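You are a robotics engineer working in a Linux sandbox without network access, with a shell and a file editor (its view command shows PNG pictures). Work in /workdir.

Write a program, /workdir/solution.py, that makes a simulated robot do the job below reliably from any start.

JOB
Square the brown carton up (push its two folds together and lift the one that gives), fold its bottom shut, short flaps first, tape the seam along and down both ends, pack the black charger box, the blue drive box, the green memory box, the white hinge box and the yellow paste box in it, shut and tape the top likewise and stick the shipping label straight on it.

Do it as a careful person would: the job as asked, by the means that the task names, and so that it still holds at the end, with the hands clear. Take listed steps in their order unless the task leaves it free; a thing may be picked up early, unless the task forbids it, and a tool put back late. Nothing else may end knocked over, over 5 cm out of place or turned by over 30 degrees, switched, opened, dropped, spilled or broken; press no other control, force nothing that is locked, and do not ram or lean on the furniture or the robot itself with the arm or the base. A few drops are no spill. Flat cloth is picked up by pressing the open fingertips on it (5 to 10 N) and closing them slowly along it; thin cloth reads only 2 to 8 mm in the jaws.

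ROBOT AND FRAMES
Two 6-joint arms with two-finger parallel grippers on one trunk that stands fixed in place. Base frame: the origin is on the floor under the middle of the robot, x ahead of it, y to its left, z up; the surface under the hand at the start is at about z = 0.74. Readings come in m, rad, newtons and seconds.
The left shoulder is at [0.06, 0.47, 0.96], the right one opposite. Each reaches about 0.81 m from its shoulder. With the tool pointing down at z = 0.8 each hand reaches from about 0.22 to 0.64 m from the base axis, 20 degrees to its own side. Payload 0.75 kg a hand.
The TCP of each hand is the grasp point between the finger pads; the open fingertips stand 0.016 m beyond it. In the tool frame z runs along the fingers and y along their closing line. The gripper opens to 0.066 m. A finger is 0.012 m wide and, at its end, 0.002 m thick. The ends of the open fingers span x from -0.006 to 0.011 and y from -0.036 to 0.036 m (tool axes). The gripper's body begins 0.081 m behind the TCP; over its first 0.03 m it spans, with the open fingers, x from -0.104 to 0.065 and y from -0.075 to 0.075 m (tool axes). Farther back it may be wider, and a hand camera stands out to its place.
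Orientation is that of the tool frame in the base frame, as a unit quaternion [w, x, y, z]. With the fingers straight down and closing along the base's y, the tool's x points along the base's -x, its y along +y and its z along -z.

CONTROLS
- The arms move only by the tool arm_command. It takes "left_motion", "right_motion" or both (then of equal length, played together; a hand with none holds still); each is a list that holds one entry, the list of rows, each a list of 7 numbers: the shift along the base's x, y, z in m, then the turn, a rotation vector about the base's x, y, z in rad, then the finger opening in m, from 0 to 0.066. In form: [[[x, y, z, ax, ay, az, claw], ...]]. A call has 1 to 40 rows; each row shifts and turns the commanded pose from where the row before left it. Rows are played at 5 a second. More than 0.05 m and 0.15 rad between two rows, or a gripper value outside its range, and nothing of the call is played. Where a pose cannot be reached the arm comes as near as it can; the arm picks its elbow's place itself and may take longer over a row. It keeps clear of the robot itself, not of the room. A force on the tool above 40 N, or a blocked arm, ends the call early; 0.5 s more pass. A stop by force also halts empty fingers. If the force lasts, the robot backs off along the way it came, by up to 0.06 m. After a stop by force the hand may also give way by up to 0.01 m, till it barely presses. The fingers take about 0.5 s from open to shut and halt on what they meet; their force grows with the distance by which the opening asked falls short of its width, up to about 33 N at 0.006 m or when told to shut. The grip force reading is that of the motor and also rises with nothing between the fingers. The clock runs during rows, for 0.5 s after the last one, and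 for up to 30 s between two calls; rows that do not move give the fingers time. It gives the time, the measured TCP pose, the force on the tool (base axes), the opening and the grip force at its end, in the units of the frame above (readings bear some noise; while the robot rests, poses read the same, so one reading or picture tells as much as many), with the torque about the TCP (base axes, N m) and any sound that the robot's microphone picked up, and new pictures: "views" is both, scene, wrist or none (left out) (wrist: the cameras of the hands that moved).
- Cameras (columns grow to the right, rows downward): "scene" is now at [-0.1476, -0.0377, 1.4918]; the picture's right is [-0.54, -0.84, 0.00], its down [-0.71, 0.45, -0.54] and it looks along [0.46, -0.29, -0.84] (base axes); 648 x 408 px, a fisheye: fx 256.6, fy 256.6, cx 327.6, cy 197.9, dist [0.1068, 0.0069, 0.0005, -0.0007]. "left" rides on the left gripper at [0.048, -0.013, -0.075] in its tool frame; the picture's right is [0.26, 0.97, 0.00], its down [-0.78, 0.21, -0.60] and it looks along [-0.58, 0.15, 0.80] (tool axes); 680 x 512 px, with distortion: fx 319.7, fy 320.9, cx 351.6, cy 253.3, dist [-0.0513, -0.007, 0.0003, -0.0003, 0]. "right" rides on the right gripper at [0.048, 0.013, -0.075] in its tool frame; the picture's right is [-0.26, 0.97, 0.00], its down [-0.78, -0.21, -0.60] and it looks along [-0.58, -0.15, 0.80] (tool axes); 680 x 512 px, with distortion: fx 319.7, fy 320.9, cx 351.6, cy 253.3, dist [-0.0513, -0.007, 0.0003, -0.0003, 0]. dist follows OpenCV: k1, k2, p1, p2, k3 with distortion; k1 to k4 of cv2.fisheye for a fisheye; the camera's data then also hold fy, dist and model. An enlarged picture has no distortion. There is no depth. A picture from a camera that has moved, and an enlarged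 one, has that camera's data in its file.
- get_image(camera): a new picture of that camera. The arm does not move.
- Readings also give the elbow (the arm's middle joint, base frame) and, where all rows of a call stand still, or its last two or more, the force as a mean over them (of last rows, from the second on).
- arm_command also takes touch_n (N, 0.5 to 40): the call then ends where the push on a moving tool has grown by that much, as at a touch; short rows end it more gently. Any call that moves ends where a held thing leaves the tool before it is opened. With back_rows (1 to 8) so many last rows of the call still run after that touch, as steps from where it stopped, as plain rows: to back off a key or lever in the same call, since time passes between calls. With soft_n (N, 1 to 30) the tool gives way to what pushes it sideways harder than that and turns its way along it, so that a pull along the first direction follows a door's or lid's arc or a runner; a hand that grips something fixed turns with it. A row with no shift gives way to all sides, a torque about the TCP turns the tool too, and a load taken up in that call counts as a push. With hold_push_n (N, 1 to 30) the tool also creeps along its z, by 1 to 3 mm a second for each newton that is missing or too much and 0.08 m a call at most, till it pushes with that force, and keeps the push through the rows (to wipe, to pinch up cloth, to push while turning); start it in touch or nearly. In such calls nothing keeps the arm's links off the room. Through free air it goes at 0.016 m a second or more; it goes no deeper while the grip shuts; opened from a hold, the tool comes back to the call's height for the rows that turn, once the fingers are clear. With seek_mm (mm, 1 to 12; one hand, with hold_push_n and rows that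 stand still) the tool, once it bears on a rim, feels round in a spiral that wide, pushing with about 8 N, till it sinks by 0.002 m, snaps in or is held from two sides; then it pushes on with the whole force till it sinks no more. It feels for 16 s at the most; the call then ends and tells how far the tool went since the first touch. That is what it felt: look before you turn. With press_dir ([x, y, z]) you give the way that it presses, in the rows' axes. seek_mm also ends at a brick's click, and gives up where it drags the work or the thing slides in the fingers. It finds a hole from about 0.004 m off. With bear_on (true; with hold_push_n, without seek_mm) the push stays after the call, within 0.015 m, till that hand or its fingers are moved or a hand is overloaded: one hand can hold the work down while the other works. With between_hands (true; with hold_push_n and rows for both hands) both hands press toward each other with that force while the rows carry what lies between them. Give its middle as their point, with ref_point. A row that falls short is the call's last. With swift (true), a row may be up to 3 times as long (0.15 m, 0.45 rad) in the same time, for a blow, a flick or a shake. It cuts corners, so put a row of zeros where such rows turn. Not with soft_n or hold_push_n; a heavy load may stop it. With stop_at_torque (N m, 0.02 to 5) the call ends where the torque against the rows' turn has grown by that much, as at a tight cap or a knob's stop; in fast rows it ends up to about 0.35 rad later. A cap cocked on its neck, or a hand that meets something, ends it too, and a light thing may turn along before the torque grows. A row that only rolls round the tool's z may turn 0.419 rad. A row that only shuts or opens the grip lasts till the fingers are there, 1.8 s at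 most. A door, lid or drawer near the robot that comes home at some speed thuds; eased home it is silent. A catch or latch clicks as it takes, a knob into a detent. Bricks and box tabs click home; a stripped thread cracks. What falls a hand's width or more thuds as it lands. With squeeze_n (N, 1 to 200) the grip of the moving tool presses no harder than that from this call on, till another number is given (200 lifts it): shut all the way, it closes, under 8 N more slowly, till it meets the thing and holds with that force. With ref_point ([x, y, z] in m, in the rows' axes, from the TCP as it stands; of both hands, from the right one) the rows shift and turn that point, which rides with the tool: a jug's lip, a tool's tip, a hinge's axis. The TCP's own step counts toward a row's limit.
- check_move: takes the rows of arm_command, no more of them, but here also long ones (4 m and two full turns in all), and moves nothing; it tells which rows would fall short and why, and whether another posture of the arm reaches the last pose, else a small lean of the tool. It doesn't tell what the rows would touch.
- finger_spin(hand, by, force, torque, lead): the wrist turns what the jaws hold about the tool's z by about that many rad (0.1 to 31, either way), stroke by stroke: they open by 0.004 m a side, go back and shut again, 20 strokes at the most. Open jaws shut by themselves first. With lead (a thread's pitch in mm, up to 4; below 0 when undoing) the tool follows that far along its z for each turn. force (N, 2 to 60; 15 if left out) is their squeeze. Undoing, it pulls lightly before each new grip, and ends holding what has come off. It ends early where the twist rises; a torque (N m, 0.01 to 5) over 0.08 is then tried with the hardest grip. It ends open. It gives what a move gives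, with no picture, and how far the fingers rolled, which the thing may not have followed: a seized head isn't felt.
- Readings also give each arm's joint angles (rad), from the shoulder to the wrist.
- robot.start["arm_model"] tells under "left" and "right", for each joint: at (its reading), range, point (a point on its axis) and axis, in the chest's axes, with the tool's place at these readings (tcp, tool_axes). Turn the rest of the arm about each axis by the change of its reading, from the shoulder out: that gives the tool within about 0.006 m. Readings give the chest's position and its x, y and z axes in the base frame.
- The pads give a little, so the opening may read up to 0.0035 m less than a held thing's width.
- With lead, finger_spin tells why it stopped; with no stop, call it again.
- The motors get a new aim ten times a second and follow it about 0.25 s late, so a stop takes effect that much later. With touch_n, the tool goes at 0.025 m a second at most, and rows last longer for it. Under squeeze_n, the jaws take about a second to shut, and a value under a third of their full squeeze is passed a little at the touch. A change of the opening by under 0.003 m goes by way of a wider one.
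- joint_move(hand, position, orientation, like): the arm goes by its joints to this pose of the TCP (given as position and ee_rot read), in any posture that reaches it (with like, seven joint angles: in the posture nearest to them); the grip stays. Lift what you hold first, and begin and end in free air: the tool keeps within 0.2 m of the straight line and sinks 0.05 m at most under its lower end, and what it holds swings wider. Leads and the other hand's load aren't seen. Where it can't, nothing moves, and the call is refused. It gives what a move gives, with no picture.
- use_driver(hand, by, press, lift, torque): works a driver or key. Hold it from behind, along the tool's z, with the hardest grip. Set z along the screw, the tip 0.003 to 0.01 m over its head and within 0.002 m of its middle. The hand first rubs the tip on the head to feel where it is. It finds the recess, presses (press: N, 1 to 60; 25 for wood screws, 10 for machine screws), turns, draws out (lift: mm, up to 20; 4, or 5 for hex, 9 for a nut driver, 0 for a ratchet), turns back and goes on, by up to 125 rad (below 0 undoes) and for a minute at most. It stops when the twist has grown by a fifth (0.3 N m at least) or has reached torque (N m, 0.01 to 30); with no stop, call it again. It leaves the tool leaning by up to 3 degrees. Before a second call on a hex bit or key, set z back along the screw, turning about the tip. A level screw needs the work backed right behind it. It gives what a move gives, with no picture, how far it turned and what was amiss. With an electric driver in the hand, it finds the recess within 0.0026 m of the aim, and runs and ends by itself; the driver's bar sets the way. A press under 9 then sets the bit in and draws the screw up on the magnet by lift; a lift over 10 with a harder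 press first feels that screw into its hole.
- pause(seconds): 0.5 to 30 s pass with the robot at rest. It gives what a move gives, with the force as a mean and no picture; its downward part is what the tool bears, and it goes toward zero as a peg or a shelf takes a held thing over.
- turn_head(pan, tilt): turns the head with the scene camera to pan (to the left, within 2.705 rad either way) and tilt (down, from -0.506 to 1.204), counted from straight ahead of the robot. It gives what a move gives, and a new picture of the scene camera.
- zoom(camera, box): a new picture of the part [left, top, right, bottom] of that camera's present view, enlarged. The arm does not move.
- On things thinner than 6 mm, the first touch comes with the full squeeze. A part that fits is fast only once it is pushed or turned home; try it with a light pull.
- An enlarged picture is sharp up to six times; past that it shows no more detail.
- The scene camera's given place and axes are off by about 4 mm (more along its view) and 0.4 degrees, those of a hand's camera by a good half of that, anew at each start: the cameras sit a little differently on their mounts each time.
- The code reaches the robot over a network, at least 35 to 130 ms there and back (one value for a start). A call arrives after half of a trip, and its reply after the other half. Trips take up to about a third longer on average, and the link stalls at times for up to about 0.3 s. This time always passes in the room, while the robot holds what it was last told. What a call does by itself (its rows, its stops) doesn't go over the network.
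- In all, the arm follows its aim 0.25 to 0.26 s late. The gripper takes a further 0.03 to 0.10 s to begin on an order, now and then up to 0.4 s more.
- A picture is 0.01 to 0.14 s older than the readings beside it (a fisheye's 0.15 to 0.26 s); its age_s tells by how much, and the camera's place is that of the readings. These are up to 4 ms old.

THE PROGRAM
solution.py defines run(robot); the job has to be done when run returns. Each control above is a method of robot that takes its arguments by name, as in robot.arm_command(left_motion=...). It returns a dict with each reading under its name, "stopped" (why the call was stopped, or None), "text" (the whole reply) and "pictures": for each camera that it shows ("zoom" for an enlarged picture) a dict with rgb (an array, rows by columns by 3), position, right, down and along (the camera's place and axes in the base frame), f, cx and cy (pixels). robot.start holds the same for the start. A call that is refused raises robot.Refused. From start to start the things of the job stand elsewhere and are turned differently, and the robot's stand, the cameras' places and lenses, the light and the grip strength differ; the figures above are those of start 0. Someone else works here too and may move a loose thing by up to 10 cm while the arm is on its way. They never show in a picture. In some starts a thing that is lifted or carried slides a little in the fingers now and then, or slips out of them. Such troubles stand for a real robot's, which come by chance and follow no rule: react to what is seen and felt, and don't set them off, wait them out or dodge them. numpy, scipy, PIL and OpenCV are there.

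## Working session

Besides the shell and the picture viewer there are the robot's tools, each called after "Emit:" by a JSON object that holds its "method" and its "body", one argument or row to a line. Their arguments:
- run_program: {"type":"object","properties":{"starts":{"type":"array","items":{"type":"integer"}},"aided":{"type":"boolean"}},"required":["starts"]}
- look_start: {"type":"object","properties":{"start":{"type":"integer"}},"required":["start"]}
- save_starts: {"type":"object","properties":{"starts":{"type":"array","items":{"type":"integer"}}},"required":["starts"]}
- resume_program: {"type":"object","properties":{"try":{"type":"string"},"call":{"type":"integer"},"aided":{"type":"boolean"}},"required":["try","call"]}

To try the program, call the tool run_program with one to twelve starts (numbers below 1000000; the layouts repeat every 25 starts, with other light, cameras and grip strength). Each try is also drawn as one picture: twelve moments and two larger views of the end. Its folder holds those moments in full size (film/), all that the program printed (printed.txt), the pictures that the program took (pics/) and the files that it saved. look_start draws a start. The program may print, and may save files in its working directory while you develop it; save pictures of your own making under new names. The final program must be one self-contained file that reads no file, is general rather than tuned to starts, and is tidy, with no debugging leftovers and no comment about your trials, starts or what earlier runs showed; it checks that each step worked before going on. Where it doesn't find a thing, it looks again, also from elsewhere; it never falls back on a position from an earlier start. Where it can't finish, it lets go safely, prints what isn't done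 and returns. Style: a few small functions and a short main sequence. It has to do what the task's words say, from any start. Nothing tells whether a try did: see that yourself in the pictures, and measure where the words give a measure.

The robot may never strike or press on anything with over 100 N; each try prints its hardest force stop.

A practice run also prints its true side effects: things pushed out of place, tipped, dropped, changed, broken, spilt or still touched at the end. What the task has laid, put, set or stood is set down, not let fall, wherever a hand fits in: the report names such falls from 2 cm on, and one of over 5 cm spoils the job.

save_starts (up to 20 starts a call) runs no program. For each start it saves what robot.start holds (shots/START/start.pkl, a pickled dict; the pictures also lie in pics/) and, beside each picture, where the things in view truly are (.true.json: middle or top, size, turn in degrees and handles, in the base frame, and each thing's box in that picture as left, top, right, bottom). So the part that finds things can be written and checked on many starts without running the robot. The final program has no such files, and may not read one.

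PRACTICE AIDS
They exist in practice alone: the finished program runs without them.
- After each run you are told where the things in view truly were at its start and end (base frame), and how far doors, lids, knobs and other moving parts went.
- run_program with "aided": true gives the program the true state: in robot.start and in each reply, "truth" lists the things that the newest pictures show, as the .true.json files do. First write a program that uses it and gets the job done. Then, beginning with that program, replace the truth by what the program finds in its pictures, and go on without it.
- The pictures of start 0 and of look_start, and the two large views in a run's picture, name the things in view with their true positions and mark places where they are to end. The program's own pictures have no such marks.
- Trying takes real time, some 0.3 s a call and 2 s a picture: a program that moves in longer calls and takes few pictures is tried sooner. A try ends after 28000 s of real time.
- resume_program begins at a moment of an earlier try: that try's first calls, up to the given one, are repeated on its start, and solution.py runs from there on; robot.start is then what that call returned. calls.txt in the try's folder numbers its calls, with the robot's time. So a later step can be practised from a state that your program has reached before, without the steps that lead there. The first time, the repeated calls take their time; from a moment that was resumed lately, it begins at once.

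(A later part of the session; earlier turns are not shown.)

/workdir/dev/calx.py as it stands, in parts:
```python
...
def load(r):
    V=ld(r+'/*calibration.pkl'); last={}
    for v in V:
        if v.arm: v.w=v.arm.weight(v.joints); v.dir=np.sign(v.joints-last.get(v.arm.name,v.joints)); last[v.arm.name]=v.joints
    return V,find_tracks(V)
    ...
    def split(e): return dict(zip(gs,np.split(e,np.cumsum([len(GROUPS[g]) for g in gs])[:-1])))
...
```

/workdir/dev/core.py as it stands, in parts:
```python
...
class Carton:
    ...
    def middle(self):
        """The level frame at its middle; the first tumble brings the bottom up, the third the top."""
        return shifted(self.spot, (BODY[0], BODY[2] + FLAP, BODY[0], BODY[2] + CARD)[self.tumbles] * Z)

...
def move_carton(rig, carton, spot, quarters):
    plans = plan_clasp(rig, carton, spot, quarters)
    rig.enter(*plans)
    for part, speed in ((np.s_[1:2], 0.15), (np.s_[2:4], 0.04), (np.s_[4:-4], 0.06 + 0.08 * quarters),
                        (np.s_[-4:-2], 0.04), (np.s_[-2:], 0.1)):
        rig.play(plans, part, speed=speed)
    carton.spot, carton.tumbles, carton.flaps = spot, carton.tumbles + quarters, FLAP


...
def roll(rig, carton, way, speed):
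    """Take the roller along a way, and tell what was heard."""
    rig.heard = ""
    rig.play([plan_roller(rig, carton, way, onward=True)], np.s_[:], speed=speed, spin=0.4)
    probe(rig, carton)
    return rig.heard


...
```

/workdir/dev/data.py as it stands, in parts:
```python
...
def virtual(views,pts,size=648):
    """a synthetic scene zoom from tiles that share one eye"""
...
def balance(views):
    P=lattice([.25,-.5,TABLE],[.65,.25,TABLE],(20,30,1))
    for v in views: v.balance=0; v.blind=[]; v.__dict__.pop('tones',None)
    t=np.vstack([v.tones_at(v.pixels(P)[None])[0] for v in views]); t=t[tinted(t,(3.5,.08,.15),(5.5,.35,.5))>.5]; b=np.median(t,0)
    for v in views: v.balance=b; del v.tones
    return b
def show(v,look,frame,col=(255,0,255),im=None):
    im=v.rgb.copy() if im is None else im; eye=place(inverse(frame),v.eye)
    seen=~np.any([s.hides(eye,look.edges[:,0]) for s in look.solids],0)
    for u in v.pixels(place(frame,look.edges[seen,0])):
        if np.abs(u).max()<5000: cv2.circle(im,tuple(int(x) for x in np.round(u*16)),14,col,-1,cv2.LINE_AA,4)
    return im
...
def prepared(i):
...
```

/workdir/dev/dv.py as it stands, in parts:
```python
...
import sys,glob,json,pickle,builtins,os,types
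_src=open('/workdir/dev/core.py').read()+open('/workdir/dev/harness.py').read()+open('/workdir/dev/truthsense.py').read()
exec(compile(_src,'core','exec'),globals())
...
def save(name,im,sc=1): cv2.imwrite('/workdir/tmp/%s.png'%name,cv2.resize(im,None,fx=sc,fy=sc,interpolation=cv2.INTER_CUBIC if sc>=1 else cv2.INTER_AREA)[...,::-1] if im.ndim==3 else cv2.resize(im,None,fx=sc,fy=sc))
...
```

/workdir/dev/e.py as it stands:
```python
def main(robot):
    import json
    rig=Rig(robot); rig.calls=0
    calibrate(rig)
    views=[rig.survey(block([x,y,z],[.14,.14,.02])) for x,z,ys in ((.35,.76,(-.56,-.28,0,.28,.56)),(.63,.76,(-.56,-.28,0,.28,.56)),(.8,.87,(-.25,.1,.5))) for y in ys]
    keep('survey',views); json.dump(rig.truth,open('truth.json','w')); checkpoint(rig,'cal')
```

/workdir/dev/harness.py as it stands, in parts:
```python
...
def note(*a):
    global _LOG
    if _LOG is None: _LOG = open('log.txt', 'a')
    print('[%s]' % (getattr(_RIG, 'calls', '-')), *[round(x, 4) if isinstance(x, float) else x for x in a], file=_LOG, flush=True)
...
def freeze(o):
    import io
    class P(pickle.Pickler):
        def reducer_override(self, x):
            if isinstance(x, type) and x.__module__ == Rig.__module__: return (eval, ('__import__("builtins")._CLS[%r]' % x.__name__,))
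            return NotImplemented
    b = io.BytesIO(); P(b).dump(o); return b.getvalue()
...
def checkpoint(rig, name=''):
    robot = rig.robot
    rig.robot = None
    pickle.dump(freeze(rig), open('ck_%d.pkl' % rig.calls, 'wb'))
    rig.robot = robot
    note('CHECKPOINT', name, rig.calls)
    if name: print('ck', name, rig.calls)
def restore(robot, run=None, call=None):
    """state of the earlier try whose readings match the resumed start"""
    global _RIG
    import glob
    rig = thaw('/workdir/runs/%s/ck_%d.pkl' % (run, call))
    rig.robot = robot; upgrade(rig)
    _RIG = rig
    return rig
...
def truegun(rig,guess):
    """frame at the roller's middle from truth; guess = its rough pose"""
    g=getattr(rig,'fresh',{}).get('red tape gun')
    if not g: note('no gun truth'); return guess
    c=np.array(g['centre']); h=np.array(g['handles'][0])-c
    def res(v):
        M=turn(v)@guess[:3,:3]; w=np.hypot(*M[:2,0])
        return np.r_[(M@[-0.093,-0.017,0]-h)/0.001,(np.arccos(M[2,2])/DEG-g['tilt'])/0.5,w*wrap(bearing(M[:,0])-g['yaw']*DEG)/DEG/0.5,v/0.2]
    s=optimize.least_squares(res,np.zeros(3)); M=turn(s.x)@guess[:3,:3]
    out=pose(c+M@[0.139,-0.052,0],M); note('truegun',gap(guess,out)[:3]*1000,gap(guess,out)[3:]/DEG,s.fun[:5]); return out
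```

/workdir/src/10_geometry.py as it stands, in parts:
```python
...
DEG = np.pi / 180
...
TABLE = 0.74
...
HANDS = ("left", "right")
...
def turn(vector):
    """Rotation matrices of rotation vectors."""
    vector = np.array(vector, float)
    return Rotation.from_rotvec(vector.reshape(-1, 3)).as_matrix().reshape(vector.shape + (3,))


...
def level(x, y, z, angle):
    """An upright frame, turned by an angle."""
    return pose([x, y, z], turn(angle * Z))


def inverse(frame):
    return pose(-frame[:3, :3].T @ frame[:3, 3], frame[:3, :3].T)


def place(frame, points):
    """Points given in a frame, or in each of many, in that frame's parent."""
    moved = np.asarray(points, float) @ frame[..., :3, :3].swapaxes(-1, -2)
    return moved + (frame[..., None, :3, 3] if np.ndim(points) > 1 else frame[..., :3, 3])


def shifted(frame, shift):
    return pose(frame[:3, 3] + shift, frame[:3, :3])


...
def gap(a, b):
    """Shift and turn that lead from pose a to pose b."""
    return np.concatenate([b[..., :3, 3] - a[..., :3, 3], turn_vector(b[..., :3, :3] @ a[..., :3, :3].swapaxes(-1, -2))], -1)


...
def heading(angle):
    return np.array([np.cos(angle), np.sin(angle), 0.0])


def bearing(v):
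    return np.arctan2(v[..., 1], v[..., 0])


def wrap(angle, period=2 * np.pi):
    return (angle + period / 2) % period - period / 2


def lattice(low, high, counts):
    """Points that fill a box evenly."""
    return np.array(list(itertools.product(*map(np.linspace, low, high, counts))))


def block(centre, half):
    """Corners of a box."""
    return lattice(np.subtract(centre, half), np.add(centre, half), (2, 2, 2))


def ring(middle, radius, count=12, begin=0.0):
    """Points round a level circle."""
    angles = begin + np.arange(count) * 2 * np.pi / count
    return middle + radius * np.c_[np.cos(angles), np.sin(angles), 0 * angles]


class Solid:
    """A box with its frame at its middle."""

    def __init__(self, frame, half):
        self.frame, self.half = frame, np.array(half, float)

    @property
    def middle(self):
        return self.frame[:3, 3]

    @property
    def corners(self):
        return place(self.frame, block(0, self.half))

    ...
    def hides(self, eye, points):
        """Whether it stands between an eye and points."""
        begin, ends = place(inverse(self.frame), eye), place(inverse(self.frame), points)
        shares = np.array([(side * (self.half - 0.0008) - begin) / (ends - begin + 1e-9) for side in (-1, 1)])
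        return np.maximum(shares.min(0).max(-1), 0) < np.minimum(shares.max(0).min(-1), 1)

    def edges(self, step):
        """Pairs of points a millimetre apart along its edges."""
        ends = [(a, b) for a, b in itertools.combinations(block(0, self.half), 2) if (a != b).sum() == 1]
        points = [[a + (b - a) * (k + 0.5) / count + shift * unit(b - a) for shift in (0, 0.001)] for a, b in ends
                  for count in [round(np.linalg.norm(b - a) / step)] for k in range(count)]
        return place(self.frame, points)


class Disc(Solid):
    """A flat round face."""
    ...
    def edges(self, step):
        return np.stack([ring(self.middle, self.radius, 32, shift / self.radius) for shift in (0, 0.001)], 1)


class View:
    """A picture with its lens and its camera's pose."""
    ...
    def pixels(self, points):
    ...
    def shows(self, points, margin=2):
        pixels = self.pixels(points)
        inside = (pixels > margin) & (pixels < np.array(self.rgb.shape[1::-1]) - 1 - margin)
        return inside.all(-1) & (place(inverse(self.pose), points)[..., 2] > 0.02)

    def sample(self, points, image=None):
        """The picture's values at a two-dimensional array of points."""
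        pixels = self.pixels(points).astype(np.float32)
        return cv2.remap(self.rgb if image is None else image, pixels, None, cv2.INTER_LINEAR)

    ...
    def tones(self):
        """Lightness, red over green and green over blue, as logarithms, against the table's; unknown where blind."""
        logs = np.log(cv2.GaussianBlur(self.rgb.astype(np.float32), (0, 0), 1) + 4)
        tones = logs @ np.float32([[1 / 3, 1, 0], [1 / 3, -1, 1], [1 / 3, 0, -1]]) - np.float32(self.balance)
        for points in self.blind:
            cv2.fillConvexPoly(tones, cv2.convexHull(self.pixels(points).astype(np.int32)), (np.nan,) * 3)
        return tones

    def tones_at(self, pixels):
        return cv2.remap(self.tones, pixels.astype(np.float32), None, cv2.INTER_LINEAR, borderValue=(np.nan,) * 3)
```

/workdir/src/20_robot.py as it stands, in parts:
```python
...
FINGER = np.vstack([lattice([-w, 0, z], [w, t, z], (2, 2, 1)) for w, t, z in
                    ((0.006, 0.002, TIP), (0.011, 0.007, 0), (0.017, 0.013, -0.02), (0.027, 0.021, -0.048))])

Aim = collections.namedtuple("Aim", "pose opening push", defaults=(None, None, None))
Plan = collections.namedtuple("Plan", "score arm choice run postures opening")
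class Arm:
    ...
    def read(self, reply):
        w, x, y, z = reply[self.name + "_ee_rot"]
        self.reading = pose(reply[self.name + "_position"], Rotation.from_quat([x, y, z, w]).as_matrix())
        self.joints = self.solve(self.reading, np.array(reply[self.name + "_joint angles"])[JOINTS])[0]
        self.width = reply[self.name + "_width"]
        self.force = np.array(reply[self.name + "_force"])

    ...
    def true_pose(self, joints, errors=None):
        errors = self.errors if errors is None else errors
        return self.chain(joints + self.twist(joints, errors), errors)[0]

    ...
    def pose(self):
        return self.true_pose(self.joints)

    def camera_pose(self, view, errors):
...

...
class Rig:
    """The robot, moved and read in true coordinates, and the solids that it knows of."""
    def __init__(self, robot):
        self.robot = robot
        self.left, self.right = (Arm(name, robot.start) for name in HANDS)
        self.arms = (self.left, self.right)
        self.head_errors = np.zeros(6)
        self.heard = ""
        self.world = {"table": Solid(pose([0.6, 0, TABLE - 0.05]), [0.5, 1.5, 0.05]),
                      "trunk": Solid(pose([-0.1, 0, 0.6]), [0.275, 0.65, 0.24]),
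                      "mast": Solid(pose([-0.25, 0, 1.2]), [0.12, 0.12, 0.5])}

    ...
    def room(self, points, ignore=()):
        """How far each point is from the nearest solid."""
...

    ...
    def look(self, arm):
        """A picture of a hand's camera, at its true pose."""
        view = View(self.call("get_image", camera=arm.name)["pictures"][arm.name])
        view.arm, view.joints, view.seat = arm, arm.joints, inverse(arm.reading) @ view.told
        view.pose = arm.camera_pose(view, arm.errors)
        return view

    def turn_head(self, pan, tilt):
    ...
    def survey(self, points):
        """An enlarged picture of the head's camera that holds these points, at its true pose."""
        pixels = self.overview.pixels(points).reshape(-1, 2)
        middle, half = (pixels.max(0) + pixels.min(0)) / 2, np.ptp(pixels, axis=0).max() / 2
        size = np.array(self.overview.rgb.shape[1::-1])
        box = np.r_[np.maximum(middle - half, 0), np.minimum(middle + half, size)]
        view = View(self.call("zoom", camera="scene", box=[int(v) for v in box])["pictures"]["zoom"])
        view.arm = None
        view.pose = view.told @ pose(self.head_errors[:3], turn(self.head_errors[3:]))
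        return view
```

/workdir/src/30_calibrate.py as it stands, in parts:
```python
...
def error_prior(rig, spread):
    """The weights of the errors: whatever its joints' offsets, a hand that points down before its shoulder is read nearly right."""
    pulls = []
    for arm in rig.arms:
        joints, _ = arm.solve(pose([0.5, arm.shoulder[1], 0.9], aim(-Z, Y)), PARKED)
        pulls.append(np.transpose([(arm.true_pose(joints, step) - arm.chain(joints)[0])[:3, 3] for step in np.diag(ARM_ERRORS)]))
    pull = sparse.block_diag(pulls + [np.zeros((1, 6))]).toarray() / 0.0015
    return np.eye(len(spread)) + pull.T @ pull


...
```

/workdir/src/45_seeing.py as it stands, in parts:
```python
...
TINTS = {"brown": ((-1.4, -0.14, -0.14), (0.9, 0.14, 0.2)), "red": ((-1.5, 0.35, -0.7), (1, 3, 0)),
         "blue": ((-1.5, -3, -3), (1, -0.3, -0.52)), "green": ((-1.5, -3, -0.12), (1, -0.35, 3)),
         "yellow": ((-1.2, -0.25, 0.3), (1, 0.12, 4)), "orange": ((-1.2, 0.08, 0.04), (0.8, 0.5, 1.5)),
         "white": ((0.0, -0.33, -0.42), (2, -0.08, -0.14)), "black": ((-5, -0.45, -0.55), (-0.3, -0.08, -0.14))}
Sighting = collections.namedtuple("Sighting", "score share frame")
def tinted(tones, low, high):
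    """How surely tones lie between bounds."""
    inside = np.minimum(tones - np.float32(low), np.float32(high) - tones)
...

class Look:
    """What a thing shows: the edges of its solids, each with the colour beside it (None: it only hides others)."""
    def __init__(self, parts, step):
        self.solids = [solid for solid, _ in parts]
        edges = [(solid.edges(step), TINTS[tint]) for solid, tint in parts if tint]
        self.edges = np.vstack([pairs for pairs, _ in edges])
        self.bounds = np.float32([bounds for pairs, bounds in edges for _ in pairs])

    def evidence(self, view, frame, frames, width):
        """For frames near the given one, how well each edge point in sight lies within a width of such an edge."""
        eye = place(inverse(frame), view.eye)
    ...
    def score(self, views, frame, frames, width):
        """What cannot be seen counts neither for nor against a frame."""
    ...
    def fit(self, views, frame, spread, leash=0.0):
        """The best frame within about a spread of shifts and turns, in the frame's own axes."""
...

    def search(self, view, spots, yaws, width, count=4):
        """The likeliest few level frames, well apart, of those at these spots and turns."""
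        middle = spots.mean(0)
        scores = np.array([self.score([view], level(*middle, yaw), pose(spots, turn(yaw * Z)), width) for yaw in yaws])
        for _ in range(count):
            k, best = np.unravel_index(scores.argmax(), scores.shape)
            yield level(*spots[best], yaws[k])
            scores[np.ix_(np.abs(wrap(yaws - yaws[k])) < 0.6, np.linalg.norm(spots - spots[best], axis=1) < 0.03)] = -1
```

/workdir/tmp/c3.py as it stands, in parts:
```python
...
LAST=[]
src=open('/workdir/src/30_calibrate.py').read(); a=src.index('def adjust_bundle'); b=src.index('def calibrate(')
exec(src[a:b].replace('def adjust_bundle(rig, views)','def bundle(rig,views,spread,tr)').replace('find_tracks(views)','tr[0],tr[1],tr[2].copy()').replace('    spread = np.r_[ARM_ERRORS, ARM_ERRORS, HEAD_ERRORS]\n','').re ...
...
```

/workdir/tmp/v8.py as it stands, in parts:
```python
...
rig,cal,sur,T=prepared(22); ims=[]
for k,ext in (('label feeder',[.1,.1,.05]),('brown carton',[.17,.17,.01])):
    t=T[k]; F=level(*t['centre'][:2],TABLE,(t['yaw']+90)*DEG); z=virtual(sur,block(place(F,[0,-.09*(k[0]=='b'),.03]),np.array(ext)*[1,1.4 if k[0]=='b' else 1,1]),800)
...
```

View /workdir/tmp/a.png

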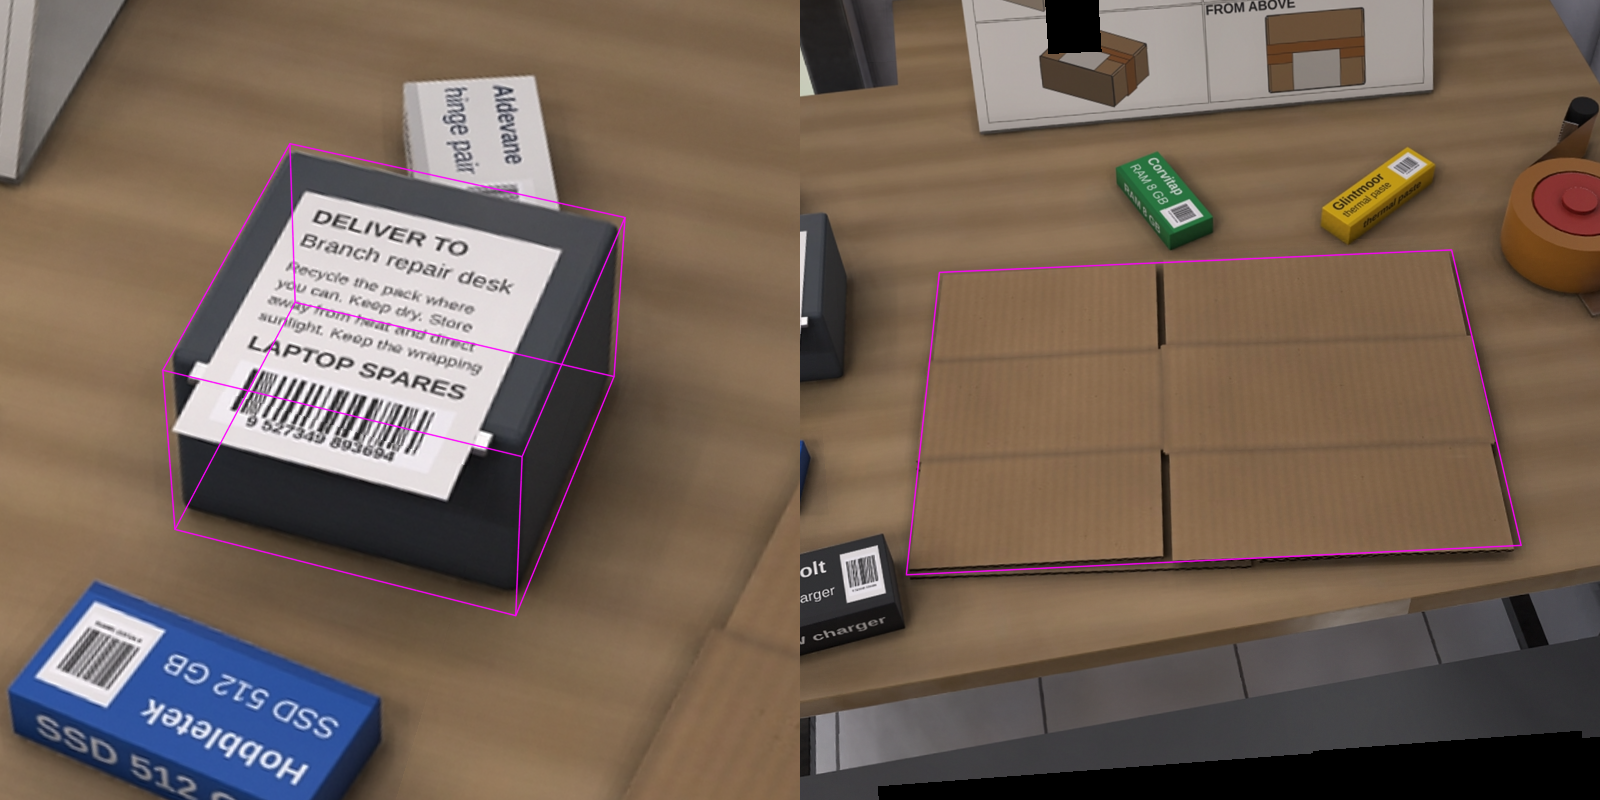

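```bash
cd /workdir && git init -q . 2>/dev/null; cp -r src tmp/src_backup_ctx && mv src/45_seeing.py src/35_seeing.py && python3 - <<'E'
import re
p='src/10_geometry.py'; s=open(p).read()
s=s.replace('''    """A box with its frame at its middle."""

    def __init__(self, frame, half):
        self.frame, self.half = frame, np.array(half, float)
''','''    """A box with its frame at its middle, and what it looks like."""

    def __init__(self, frame, half, look=None):
        self.frame, self.half, self.look = frame, np.array(half, float), look
''')
open(p,'w').write(s)

p='src/20_robot.py'; s=open(p).read()
s=s.replace('''        self.heard = ""
        self.world =''','''        self.balance = collections.defaultdict(float)
        self.heard = ""
        self.world =''')
s=s.replace('''        view.pose = arm.camera_pose(view, arm.errors)
        return view
''','''        view.pose, view.balance = arm.camera_pose(view, arm.errors), self.balance[arm.name]
        view.blind = [place(arm.pose, (FINGER_SHADE + arm.width / 2 * Y) * [1, side, 1]) for side in (1, -1)]
        return view
''')
s=s.replace('''        view.pose = view.told @ pose(self.head_errors[:3], turn(self.head_errors[3:]))
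        return view
''','''        view.pose, view.balance = view.told @ pose(self.head_errors[:3], turn(self.head_errors[3:])), self.balance["head"]
        view.blind = [block([0.14, 0, 0.82], [0.034, 0.61, 0.016])]
        for arm in self.arms:
            links, body, ends = arm.outline(arm.joints, arm.width)
            view.blind += [block(link, 0.035) for link in links] + [body, ends[:2 * len(FINGER)]]
        return view

    def panorama(self):
        """The whole table as the head would see it if it looked straight down."""
        tiles = [self.survey(block([x, y, TABLE], [0.19, 0.21, 0])) for x in (0.76, 0.4) for y in (-0.6, 0.6, -0.2, 0.2)]
        eye, focal = tiles[0].eye, (tiles[0].eye[2] - TABLE) / GRAIN
        view = View(dict(rgb=np.zeros(TABLE_GRID.shape, np.uint8), f=focal, position=eye, right=Y, down=X, along=-Z,
                         **dict(zip(("cy", "cx"), (eye - TABLE_GRID[0, 0]) / GRAIN))))
        for tile in tiles:
            shown = tile.shows(TABLE_GRID)
            view.rgb[shown] = tile.sample(TABLE_GRID)[shown]
        view.arm, view.balance, view.blind = None, tile.balance, tile.blind
        return view
''')
s=s.replace('''Aim = collections''','''FINGER_SHADE = np.vstack([FINGER + [0.004, -0.002, 0.001], FINGER * 1.2, block([0, 0.013, -0.062], [0.032, 0.017, 0])])
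GRAIN = 0.0015
TABLE_GRID = np.stack(np.meshgrid(np.arange(0.19, 0.95, GRAIN), np.arange(-0.8, 0.8, GRAIN), TABLE, indexing="ij"), -1)[:, :, 0]

Aim = collections''')
open(p,'w').write(s)

p='src/35_seeing.py'; s=open(p).read()
s=s.replace('''    def search(self, view, spots, yaws, width, count=4):
        """The likeliest few level frames, well apart, of those at these spots and turns."""
        middle = spots.mean(0)
        scores = np.array([self.score([view], level(*middle, yaw), pose(spots, turn(yaw * Z)), width) for yaw in yaws])
        for _ in range(count):
            k, best = np.unravel_index(scores.argmax(), scores.shape)
            yield level(*spots[best], yaws[k])
            scores[np.ix_(np.abs(wrap(yaws - yaws[k])) < 0.6, np.linalg.norm(spots - spots[best], axis=1) < 0.03)] = -1
''','''    def search(self, views, spots, yaws, count=4):
        """Sightings of the likeliest few level frames, well apart, of those at these spots and turns."""
        yaws = np.arange(*yaws, self.stride)
        scores = np.array([self.score(views, level(*spots.mean(0), yaw), pose(spots, turn(yaw * Z)), 0.005) for yaw in yaws])
        for _ in range(count):
            k, best = np.unravel_index(scores.argmax(), scores.shape)
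            yield self.settle(views, level(*spots[best], yaws[k]))
            scores[np.ix_(np.abs(yaws - yaws[k]) < 2.5 * self.stride, np.linalg.norm(spots - spots[best], axis=1) < 0.025)] = -1

    def settle(self, views, frame):
        return self.fit(views, frame, [0.005, 0.005, 0, 0, 0, 0.6 * self.stride])


def tones_of(view, points):
    return view.tones_at(view.pixels(points)[None])[0]


def white_balance(rig, views):
    """Learn the tones of the table's wood in each camera."""
    table = lattice([0.25, -0.5, TABLE], [0.65, 0.25, TABLE], (20, 30, 1))
    for name, arm in (("head", None), *zip(HANDS, rig.arms)):
        tones = np.vstack([tones_of(view, table) for view in views if view.arm is arm])
        rig.balance[name] = np.median(tones[tinted(tones, (3.5, 0.08, 0.15), (5.5, 0.35, 0.5)) > 0.5], axis=0)
''')
s=s.replace('''for _ in pairs])

    def evidence''','''for _ in pairs])
        self.stride = 0.012 / np.linalg.norm(self.edges[:, 0, :2], axis=1).max()

    def evidence''')
open(p,'w').write(s)

p='src/30_calibrate.py'; s=open(p).read()
s=s.replace('''    for arm in rig.arms:
        arm.goal = arm.true_pose(arm.plan)
''','''    for arm in rig.arms:
        arm.goal = arm.true_pose(arm.plan)
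    white_balance(rig, views)
''')
open(p,'w').write(s)

for f in ('40_things','60_carton','65_pack','70_tape','75_label'):
    p=f'src/{f}.py'; s=open(p).read(); s=s.replace('carton.spot','carton.frame').replace('self.spot','self.frame'); open(p,'w').write(s)
E
cat > src/40_things.py <<'E'


# ---------------------------------------------------------------- the things of the job

CARD, FLAP = 0.0035, 0.091
LENGTH, BREADTH, DEPTH = 0.24, 0.18, 0.101
BODY = np.array([BREADTH / 2 + CARD, LENGTH / 2 + CARD, DEPTH / 2])
FLAT = 88
BOXES = {"blue drive box": (0.105, 0.052, 0.022), "green memory box": (0.095, 0.042, 0.019),
         "black charger box": (0.1, 0.055, 0.036), "white hinge box": (0.085, 0.05, 0.028),
         "yellow paste box": (0.11, 0.032, 0.022)}
# The label's half size, the feeder's with the label's free end, and where on the feeder the label lies.
LABEL, FEEDER, LABEL_SEAT = np.array([0.06, 0.0455, 0.0003]), np.array([0.071, 0.06, 0.0375]), np.array([-0.011, 0, 0.0375])
# The tape gun as it lies on its side, x from handle to roller: the middles and sizes of its parts.
ROLLER, ROLLER_RADIUS = np.array([0.141, -0.0495, 0.027]), 0.0128
ROLL, ROLL_RADIUS = np.array([0.039, 0.009, 0.027]), 0.054
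HANDLE, HANDLE_HALF = np.array([-0.088, -0.016, 0.027]), np.array([0.065, 0.01, 0.016])
GUN_WEIGHT = 4.5
GUN_OUTLINE = np.vstack([ring(middle + side * 0.027 * Z, radius, count) for side in (-1, 1) for middle, radius, count in
                         ((ROLL, ROLL_RADIUS, 12), (ROLLER, ROLLER_RADIUS, 6))]
                        + [lattice(HANDLE - HANDLE_HALF, HANDLE + HANDLE_HALF, (5, 2, 2))])


def new_box(name):
    half = np.array(BOXES[name]) / 2
    return Solid(pose((TABLE + half[2]) * Z), half, Look([(Solid(pose(), half), name.split()[0])], 0.01))


def new_feeder():
    parts = [(Solid(pose(LABEL_SEAT), LABEL), "white"), (Solid(pose([0.016, 0, -0.001]), [0.054, 0.059, 0.036]), "black")]
    return Solid(pose((TABLE + FEEDER[2]) * Z), FEEDER, Look(parts, 0.014))


@dataclasses.dataclass
class Carton:
    """The carton: the frame under its middle (y along it, to the left), how often it has been tumbled, how high its upper
    flaps stand, by how many degrees its end walls lean to the right while it lies, and whether its inside counts as room."""

    frame: np.ndarray
    tumbles: int = 0
    flaps: float = FLAP
    lean: float = 0.0
    hollow: bool = False

    def but(self, **changes):
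        return dataclasses.replace(self, **changes)

    @property
    def middle(self):
        """The level frame at its middle; the first tumble brings the bottom up, the third the top."""
        return shifted(self.frame, (BODY[0], BODY[2] + FLAP, BODY[0], BODY[2] + CARD)[self.tumbles] * Z)

    @property
    def body(self):
        """The frame at its middle, with z toward its bottom."""
        return self.middle @ pose(0 * Z, turn((self.tumbles - 1) * np.pi / 2 * Y))

    @property
    def lid(self):
        """The level frame between the hinges of the upper long flaps."""
        return shifted(self.middle, BODY[2] * Z)

    @property
    def ends(self):
        """How far the bottom flaps and the top flaps stand out."""
        return ((FLAP, FLAP), (self.flaps, FLAP), (CARD, FLAP), (CARD, self.flaps))[self.tumbles]

    @property
    def sway(self):
        """How far the leaning end walls take the upper wall from its place, in the body's frame."""
        return BREADTH * (heading(-self.lean * DEG) - X)

    @property
    def solid(self):
        bottom, top = self.ends
        return Solid(self.body @ pose((self.sway + (bottom - top) * Z) / 2), BODY + (self.sway * [1, -1, 1] + (bottom + top) * Z) / 2)

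    @property
    def corners(self):
        return self.solid.corners

    @property
    def look(self):
        """Walls and flaps; flaps that stand ajar only hide."""
        hinges = [[-BREADTH / 2, side * LENGTH / 2, 0] + upper * (BREADTH * X + self.sway)
                  for upper, side in ((0, 1), (0, -1), (1, -1), (1, 1))]
        parts = []
        for short, begin, end in zip((0, 1, 0, 1), hinges, np.roll(hinges, -1, 0)):
            wall = inverse(self.frame) @ self.body @ level(*(begin + end) / 2, bearing(end - begin) - np.pi / 2)
            width, depth = np.linalg.norm(end - begin) / 2, DEPTH / 2 - short * CARD
            parts.append((Solid(wall @ pose(CARD / 2 * X), [CARD / 2, width + CARD / 2, depth]), "brown"))
            for way, out in zip((1, -1), self.ends):
                fold = np.pi / 2 if out < FLAP and short else np.arccos((out - CARD) / (FLAP - CARD))
                flap = wall @ pose(way * depth * Z, turn(-way * fold * Y)) @ pose([CARD / 2, 0, way * FLAP / 2])
                parts.append((Solid(flap, [CARD / 2, width - 0.004, FLAP / 2]), None if CARD < out < FLAP else "brown"))
        return Look(parts, 0.022)

    def distance(self, points):
        if self.hollow:
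            local = place(inverse(self.lid), points)
            sideways = (np.abs(local[..., :2]) - BODY[:2] + CARD).max(-1)
            return np.hypot(sideways, np.maximum(local[..., 2] - FLAP + 0.025, 0))
        return self.solid.distance(points)


class Gun:
    """The tape gun where it lies."""

    look = Look([(Disc(ROLL + 0.024 * Z, 0.0355), "red"), (Disc(ROLL + 0.024 * Z, ROLL_RADIUS), "orange"),
                 (Disc(ROLLER + 0.027 * Z, 0.0122), "black"), (Solid(pose(HANDLE), HANDLE_HALF - 0.001), "red")], 0.013)
    frame = pose(TABLE * Z)

    @property
    def corners(self):
        return place(self.frame, GUN_OUTLINE)

    def distance(self, points):
        local = place(inverse(self.frame), points)
        rounds = [np.maximum(np.linalg.norm((local - middle)[..., :2], axis=-1) - radius, local[..., 2] - 0.06)
                  for middle, radius in ((ROLL, ROLL_RADIUS), (ROLLER - [0.015, -0.008, 0], 0.03))]
        return np.min(rounds + [Solid(pose(HANDLE), HANDLE_HALF).distance(local)], axis=0)


class Clutter:
    """Whatever else stands on the table, from a map of its heights on every sixth point of the table's grid."""

    def __init__(self, heights):
        self.cell = 6 * GRAIN
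        free = heights[..., None] <= np.arange(50) * self.cell
        self.room = (ndimage.distance_transform_edt(free) - 0.5).astype(np.float32) * self.cell

    def distance(self, points):
        cells = np.moveaxis((points - TABLE_GRID[0, 0]) / self.cell, -1, 0)
        return ndimage.map_coordinates(self.room, cells, order=1, mode="nearest")
E
cat > src/50_finding.py <<'E'


# ---------------------------------------------------------------- finding things

def spots_in(low, high, height):
    return lattice([*low, height], [*high, height], [*(np.subtract(high, low) / 0.007).astype(int), 1])


def share_near(view, tint, size):
    """For each pixel, how much of what shows in a square round it has a colour."""
    found, window = tinted(view.tones, *TINTS[tint]), (int(size / GRAIN),) * 2
    return cv2.blur(np.nan_to_num(found), window) / (cv2.blur(np.float32(np.isfinite(found)), window) + 0.02)


def stands_free(view, box, frame):
    """How much bare table shows round a box."""
    rim = place(frame, lattice(-box.half - [0.012, 0.012, 0], box.half + [0.012, 0.012, 0], (12, 8, 1)))
    solid = Solid(frame, box.half + 0.004)
    bare = tinted(tones_of(view, rim[~solid.hides(view.eye, rim)]), *TINTS["brown"])
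    return np.nansum(bare) / (np.isfinite(bare).sum() + 1)


def scan_for(rig, view, name, thing, tint, mark, area, yaws):
    """Find a thing in the panorama, at those spots in an area that have its colour at a mark."""
    spots = spots_in(*area, thing.frame[2, 3])
    likely = view.sample(spots[None] + mark, share_near(view, tint, 0.06))[0] > 0.1
    likely &= view.sample(spots[None], share_near(view, "brown", 0.25))[0] > 0.3
    sightings = list(thing.look.search([view], spots[likely], yaws, 8)) if likely.any() else [Sighting(0, 0, thing.frame)]
    best = max(sightings, key=lambda seen: seen.score * (stands_free(view, thing, seen.frame) ** 2 if name in BOXES else 1))
    note("scan", name, best.score, best.share, sorted(round(float(s.score), 2) for s in sightings)[::-1])
    thing.frame, rig.world[name] = best.frame, thing
    if name != "carton":
        view.hide(thing.corners)
    return best


def map_clutter(rig, view):
    """Note the table's edges, the wall on its right, and all on it that is neither bare wood nor a thing of the job.

    What hides the table to its far end is a board that leans back; all else is low."""
    other = ndimage.binary_opening(tinted(view.tones, *TINTS["brown"]) < 0.5, np.ones((5, 5)))[::6, ::6]
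    wood, grid = tinted(view.tones, *TINTS["brown"])[::6, ::6] > 0.5, TABLE_GRID[::6, ::6]
    right = np.argmax(wood[:45].mean(0) > 0.25)
    front = np.argmax(wood[:, right:90].mean(1) > 0.15)
    other[:front + 2], other[:, :right + 2] = False, False
    behind = np.logical_and.accumulate(ndimage.minimum_filter1d(wood, 2, 0)[::-1] == 0)[::-1]
    heights = np.maximum(0.04 * other, 6 * GRAIN * np.tan(62 * DEG) * np.cumsum(behind & other, 0))
    rig.zone = np.array([grid[front, right, :2], [0.75, 0.6]])
    rig.world["clutter"] = Clutter(heights)
    rig.world["wall"] = Solid(pose([0.5, grid[0, right, 1] - 0.61, 1]), [1, 0.5, 1])
    return heights


def scan(rig):
    view = rig.panorama()
    table, half_turn = ((0.18, -0.62), (0.78, 0.48)), (-np.pi / 2, np.pi / 2)
    scan_for(rig, view, "label feeder", new_feeder(), "white", LABEL_SEAT, table, half_turn)
    scan_for(rig, view, "tape gun", Gun(), "red", ROLL + 0.024 * Z, ((0.25, -0.76), (0.65, -0.2)), (-0.9, 0.9))
    for name in BOXES:
        scan_for(rig, view, name, new_box(name), name.split()[0], BOXES[name][2] / 2 * Z, table, half_turn)
    scan_for(rig, view, "carton", Carton(pose(TABLE * Z), lean=FLAT), "brown", 0 * Z, ((0.28, -0.36), (0.55, 0.08)), (-0.7, 0.7))
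    return view, map_clutter(rig, view)
E
python3 - <<'E'
p='/workdir/src/10_geometry.py'; s=open(p).read()
s=s.replace('''        for points in self.blind:
            cv2.fillConvexPoly(tones, cv2.convexHull(self.pixels(points).astype(np.int32)), (np.nan,) * 3)
        return tones
''','''        for points in self.blind:
            self.hide(points, tones)
        return tones

    def hide(self, points, tones=None):
        """Make the part of the picture that these points span unknown."""
        outline = cv2.convexHull(self.pixels(points).astype(np.int32))
        cv2.fillConvexPoly(self.tones if tones is None else tones, outline, (np.nan,) * 3)
''')
open(p,'w').write(s)
p='/workdir/dev/harness.py'; s=open(p).read()
s=s.replace("rig.robot = robot; upgrade(rig)","rig.robot = robot")
open(p,'w').write(s)
p='/workdir/dev/data.py'; s=open(p).read()
s+='''
def fake(i):
    """a rig whose head zooms are made from the dataset's tiles"""
    rig,cal,sur,T=prepared(i); rig.balance=collections.defaultdict(float,head=sur[0].balance); rig.head_errors=np.zeros(6)
    def call(control,**k):
        v=virtual(sur,rig._pts); P=v.pose
        return {'pictures':{'zoom':dict(rgb=v.rgb,f=v.focal[0],cx=v.centre[0],cy=v.centre[1],position=P[:3,3],right=P[:3,0],down=P[:3,1],along=P[:3,2])}}
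    def survey(pts): rig._pts=pts; return Rig.survey(rig,pts)
    rig.call=call; rig.survey=survey
    return rig,cal,T
def true_frames(T):
    F={k:level(*T[k]['centre'],T[k]['yaw']*DEG) for k in BOXES}
    t=T['brown carton']; F['carton']=level(*t['centre'][:2],TABLE,(t['yaw']+90)*DEG)
    t=T['red tape gun']; F['tape gun']=level(*t['centre'][:2],TABLE,t['yaw']*DEG)
    t=T['shipping label']; F['label feeder']=level(*t['centre'],(t['yaw']+90)*DEG)@pose(-LABEL_SEAT)
    return F
'''
open(p,'w').write(s)
E
cat > dev/truthsense.py <<'E'
def run(robot):
    try: main(robot)
    except Exception as e:
        note(traceback.format_exc()); print('ERR',str(e)[:120],[f.name for f in traceback.extract_tb(e.__traceback__)][1:])
def layout_truth(i):
    import json; d={}
    for c in ['scene','left','right']:
        for t in json.load(open(f'/workdir/shots/{i%25}/pics/000_{c}.true.json'))['things']: d[t['name']]=t
    return {**json.load(open('/workdir/dev/extra_truth.json'))[str(i%25)],**d}
E
cat > tmp/v9.py <<'E'
import sys; sys.path.insert(0,'/workdir/dev')
from data import *
import dv
for i in map(int,sys.argv[1:]):
    L=[]; dv.note=lambda *a:L.append(a)
    rig,cal,T=fake(i); t0=time.time(); view,H=scan(rig); F=true_frames(T); out=[]
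    for a in L:
        g=gap(F[a[1]],rig.world[a[1]].frame); out.append('%s%3.0f%3.0f%3.0f %.2f %.2f'%(a[1][:3],g[0]*1000,g[1]*1000,wrap(g[5],np.pi)/DEG,a[2],a[3]))
    print(i,'|'.join(out),np.round(rig.zone[0],2),'%.0fs'%(time.time()-t0),flush=True)
    im=view.rgb.copy()
    for k in F: im=show(view,rig.world[k].look,rig.world[k].frame,im=im)
    h=cv2.resize(H,None,fx=6,fy=6,interpolation=0)[:im.shape[0],:im.shape[1]]; im[...,2]=np.where(h>0,np.clip(150+h*400,0,255),im[...,2]); im[...,0]=np.where(h>0.05,0,im[...,0])
    save('scan%d'%i,np.ascontiguousarray(im[::-1,::-1]),0.6)
    pickle.dump(freeze(({k:v for k,v in rig.world.items()},rig.zone)),open(f'/workdir/tmp/world{i}.pkl','wb'))
E
python3 dev/build.py; (python3 tmp/v9.py 1 7 8 13 > tmp/o0 & python3 tmp/v9.py 14 16 22 24 > tmp/o1; wait); sort -n tmp/o0 tmp/o1; dev/mont.py tmp/a.png 3 1 tmp/scan{1,7,8,13,14,16,22,24}.png
```

```text
1 lab -0  0  0 0.30 0.57|tap -0 -4  0 0.19 0.55|blu -1 -1  0 0.40 0.64|gre -1  0 -0 0.46 0.67|bla  7394 -3 0.25 0.45|whi -0 -2  1 0.22 0.41|yel -0 -1 -0 0.50 0.72|car  2 -1  0 0.12 0.48 [ 0.23 -0.73] 36s
7 lab  1  0 -0 0.35 0.60|tap -0  1 -0 0.34 0.66|blu  1  1 -0 0.31 0.63|gre -0  1 -1 0.42 0.63|bla  2  0  0 0.34 0.56|whi  1  1  1 0.27 0.47|yel  0 -0 -0 0.47 0.69|car  4  1  0 0.12 0.49 [ 0.26 -0.56] 37s
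8 lab  1  0 -0 0.46 0.71|tap  4 -2  0 0.32 0.63|blu  2  0 -0 0.44 0.69|gre  2  2 -0 0.23 0.58|bla 20408 27 0.23 0.44|whi  4  1  1 0.38 0.58|yel  5  0  1 0.47 0.68|car  4 -1 -0 0.11 0.48 [ 0.23 -0.76] 35s
13 lab  1  1  1 0.37 0.60|tap  2 -0  0 0.33 0.65|blu -1 -0  1 0.31 0.51|gre  1  1 -0 0.47 0.68|bla  1  0  0 0.25 0.46|whi  2  1  1 0.40 0.60|yel  0  0 -0 0.52 0.72|car  2  1 -0 0.13 0.49 [ 0.23 -0.6 ] 35s
14 lab  1  1 -1 0.39 0.63|tap  1 -1  1 0.34 0.67|blu  2  0 -0 0.38 0.67|gre  0  1 -0 0.43 0.66|bla  2  1 -1 0.26 0.55|whi  1 -1 -1 0.27 0.47|yel  0  1 -1 0.49 0.70|car  4  1  0 0.09 0.45 [ 0.23 -0.58] 38s
16 lab -0 -1 -0 0.46 0.73|tap  1 -4  0 0.34 0.66|blu -1 -2  0 0.61 0.74|gre -1 -1 -1 0.47 0.68|bla -0 -1  0 0.24 0.44|whi  1 -1 -1 0.36 0.56|yel -0 -1 -0 0.49 0.71|car  2 -2 -0 0.09 0.44 [ 0.23 -0.76] 35s
22 lab -0  1 -0 0.35 0.60|tap  1  0 -0 0.33 0.65|blu -0  2 -0 0.46 0.68|gre -1  2 -0 0.46 0.68|bla -0  1  1 0.36 0.58|whi -0  1 -1 0.21 0.56|yel -0  2  1 0.47 0.68|car  2  1 -1 0.12 0.49 [ 0.26 -0.56] 34s
24 lab  1  2 -0 0.38 0.61|tap -1  2  0 0.34 0.66|blu  1  2 -0 0.35 0.66|gre  0  2 -0 0.46 0.67|bla 32359  3 0.25 0.46|whi  0  2 -1 0.38 0.57|yel -1  3 -1 0.49 0.70|car  2  1  0 0.10 0.46 [ 0.23 -0.76] 35s
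```

View /workdir/tmp/a.png

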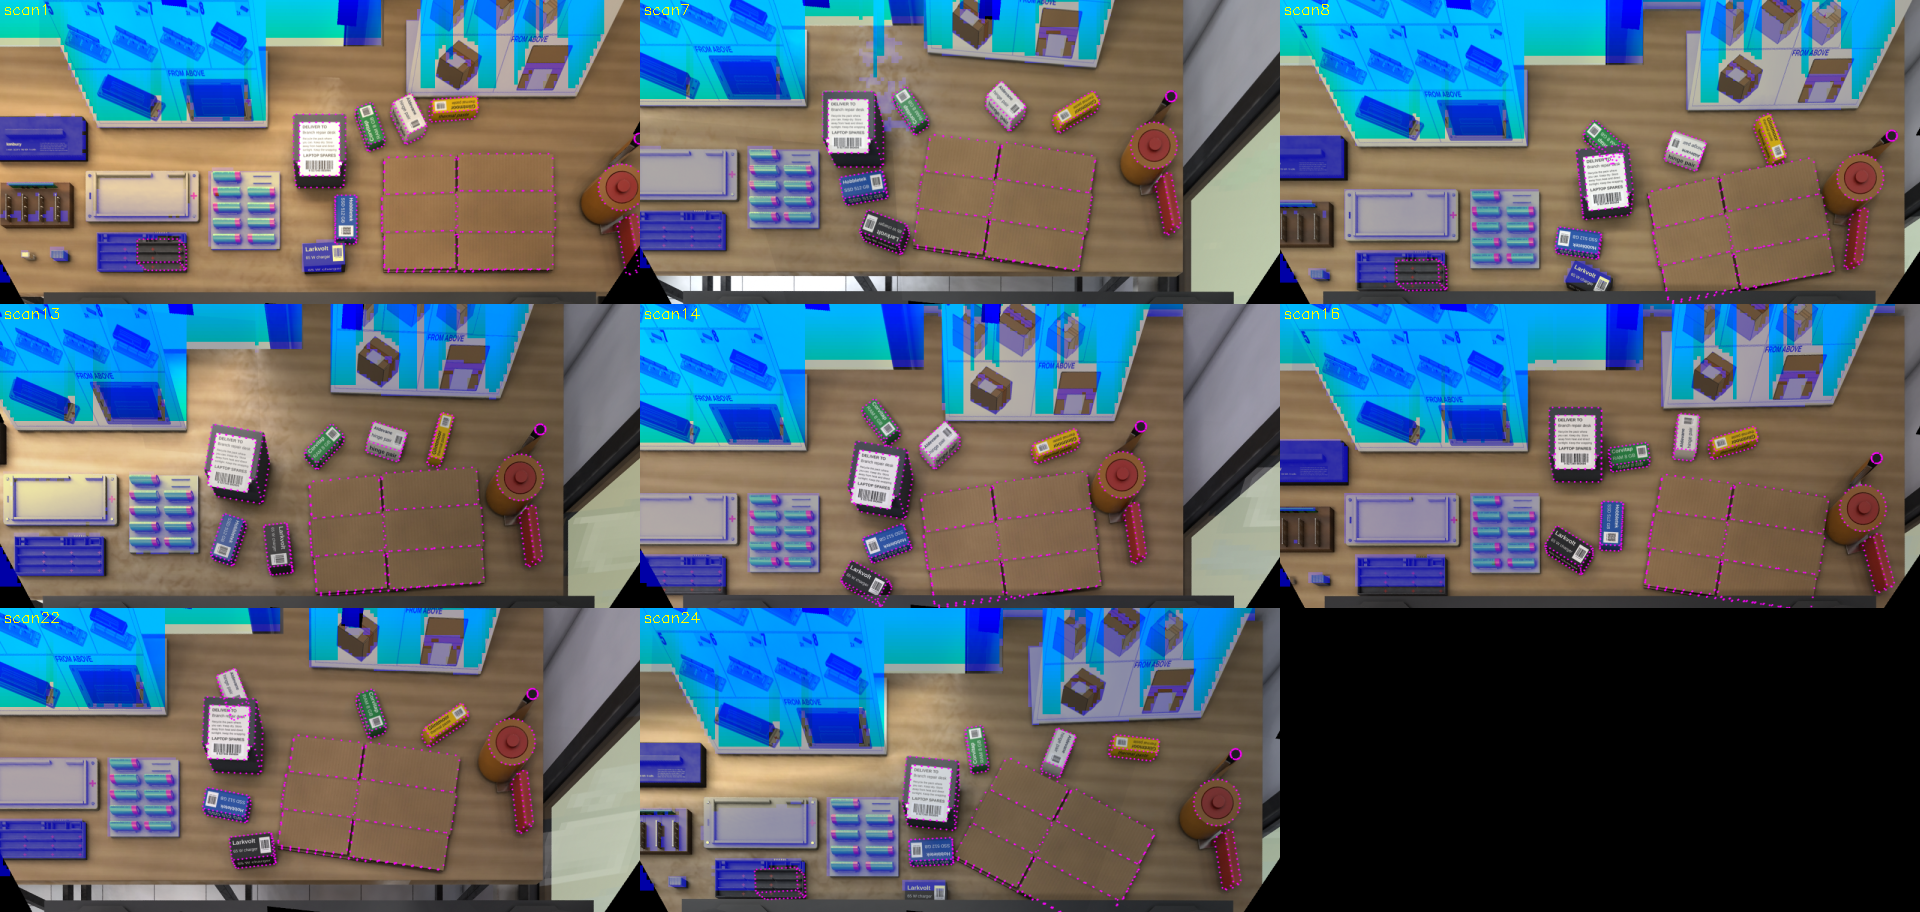

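```bash
cd /workdir && cat > tmp/v10.py <<'E'
import sys; sys.path.insert(0,'/workdir/dev')
from data import *
ims=[]
for i in (7,1,24,13):
    rig,cal,T=fake(i); view=rig.panorama(); F=true_frames(T); b=new_box('black charger box'); f=F['black charger box']
    s=b.look.settle([view],f); top=place(f,lattice(b.half*[-.9,-.9,1],b.half*[.9,.9,1],(12,8,1)))
    print(i,round(s.score,2),round(s.share,2),round(stands_free(view,b,s.frame),2),np.nanpercentile(tones_of(view,top),30,0))
    t=np.nan_to_num(view.tones); g=lambda x,lo,hi:cv2.applyColorMap(np.uint8(np.clip((x-lo)/(hi-lo),0,1)*255),cv2.COLORMAP_JET)[::-1,::-1,::-1]
    ims+=[np.ascontiguousarray(g(t[...,1],-.25,.25)),np.ascontiguousarray(g(t[...,2],-.3,.2))]
save('a',tile(ims[:6],2),0.7)
E
python3 tmp/v10.py
```

```text
7 0.34 0.56 0.95 [-0.579 -0.22  -0.342]
1 0.24 0.45 0.96 [-0.405 -0.211 -0.311]
24 0.14 0.45 0.85 [-0.324 -0.185 -0.278]
13 0.25 0.46 0.96 [-0.247 -0.19  -0.288]
```

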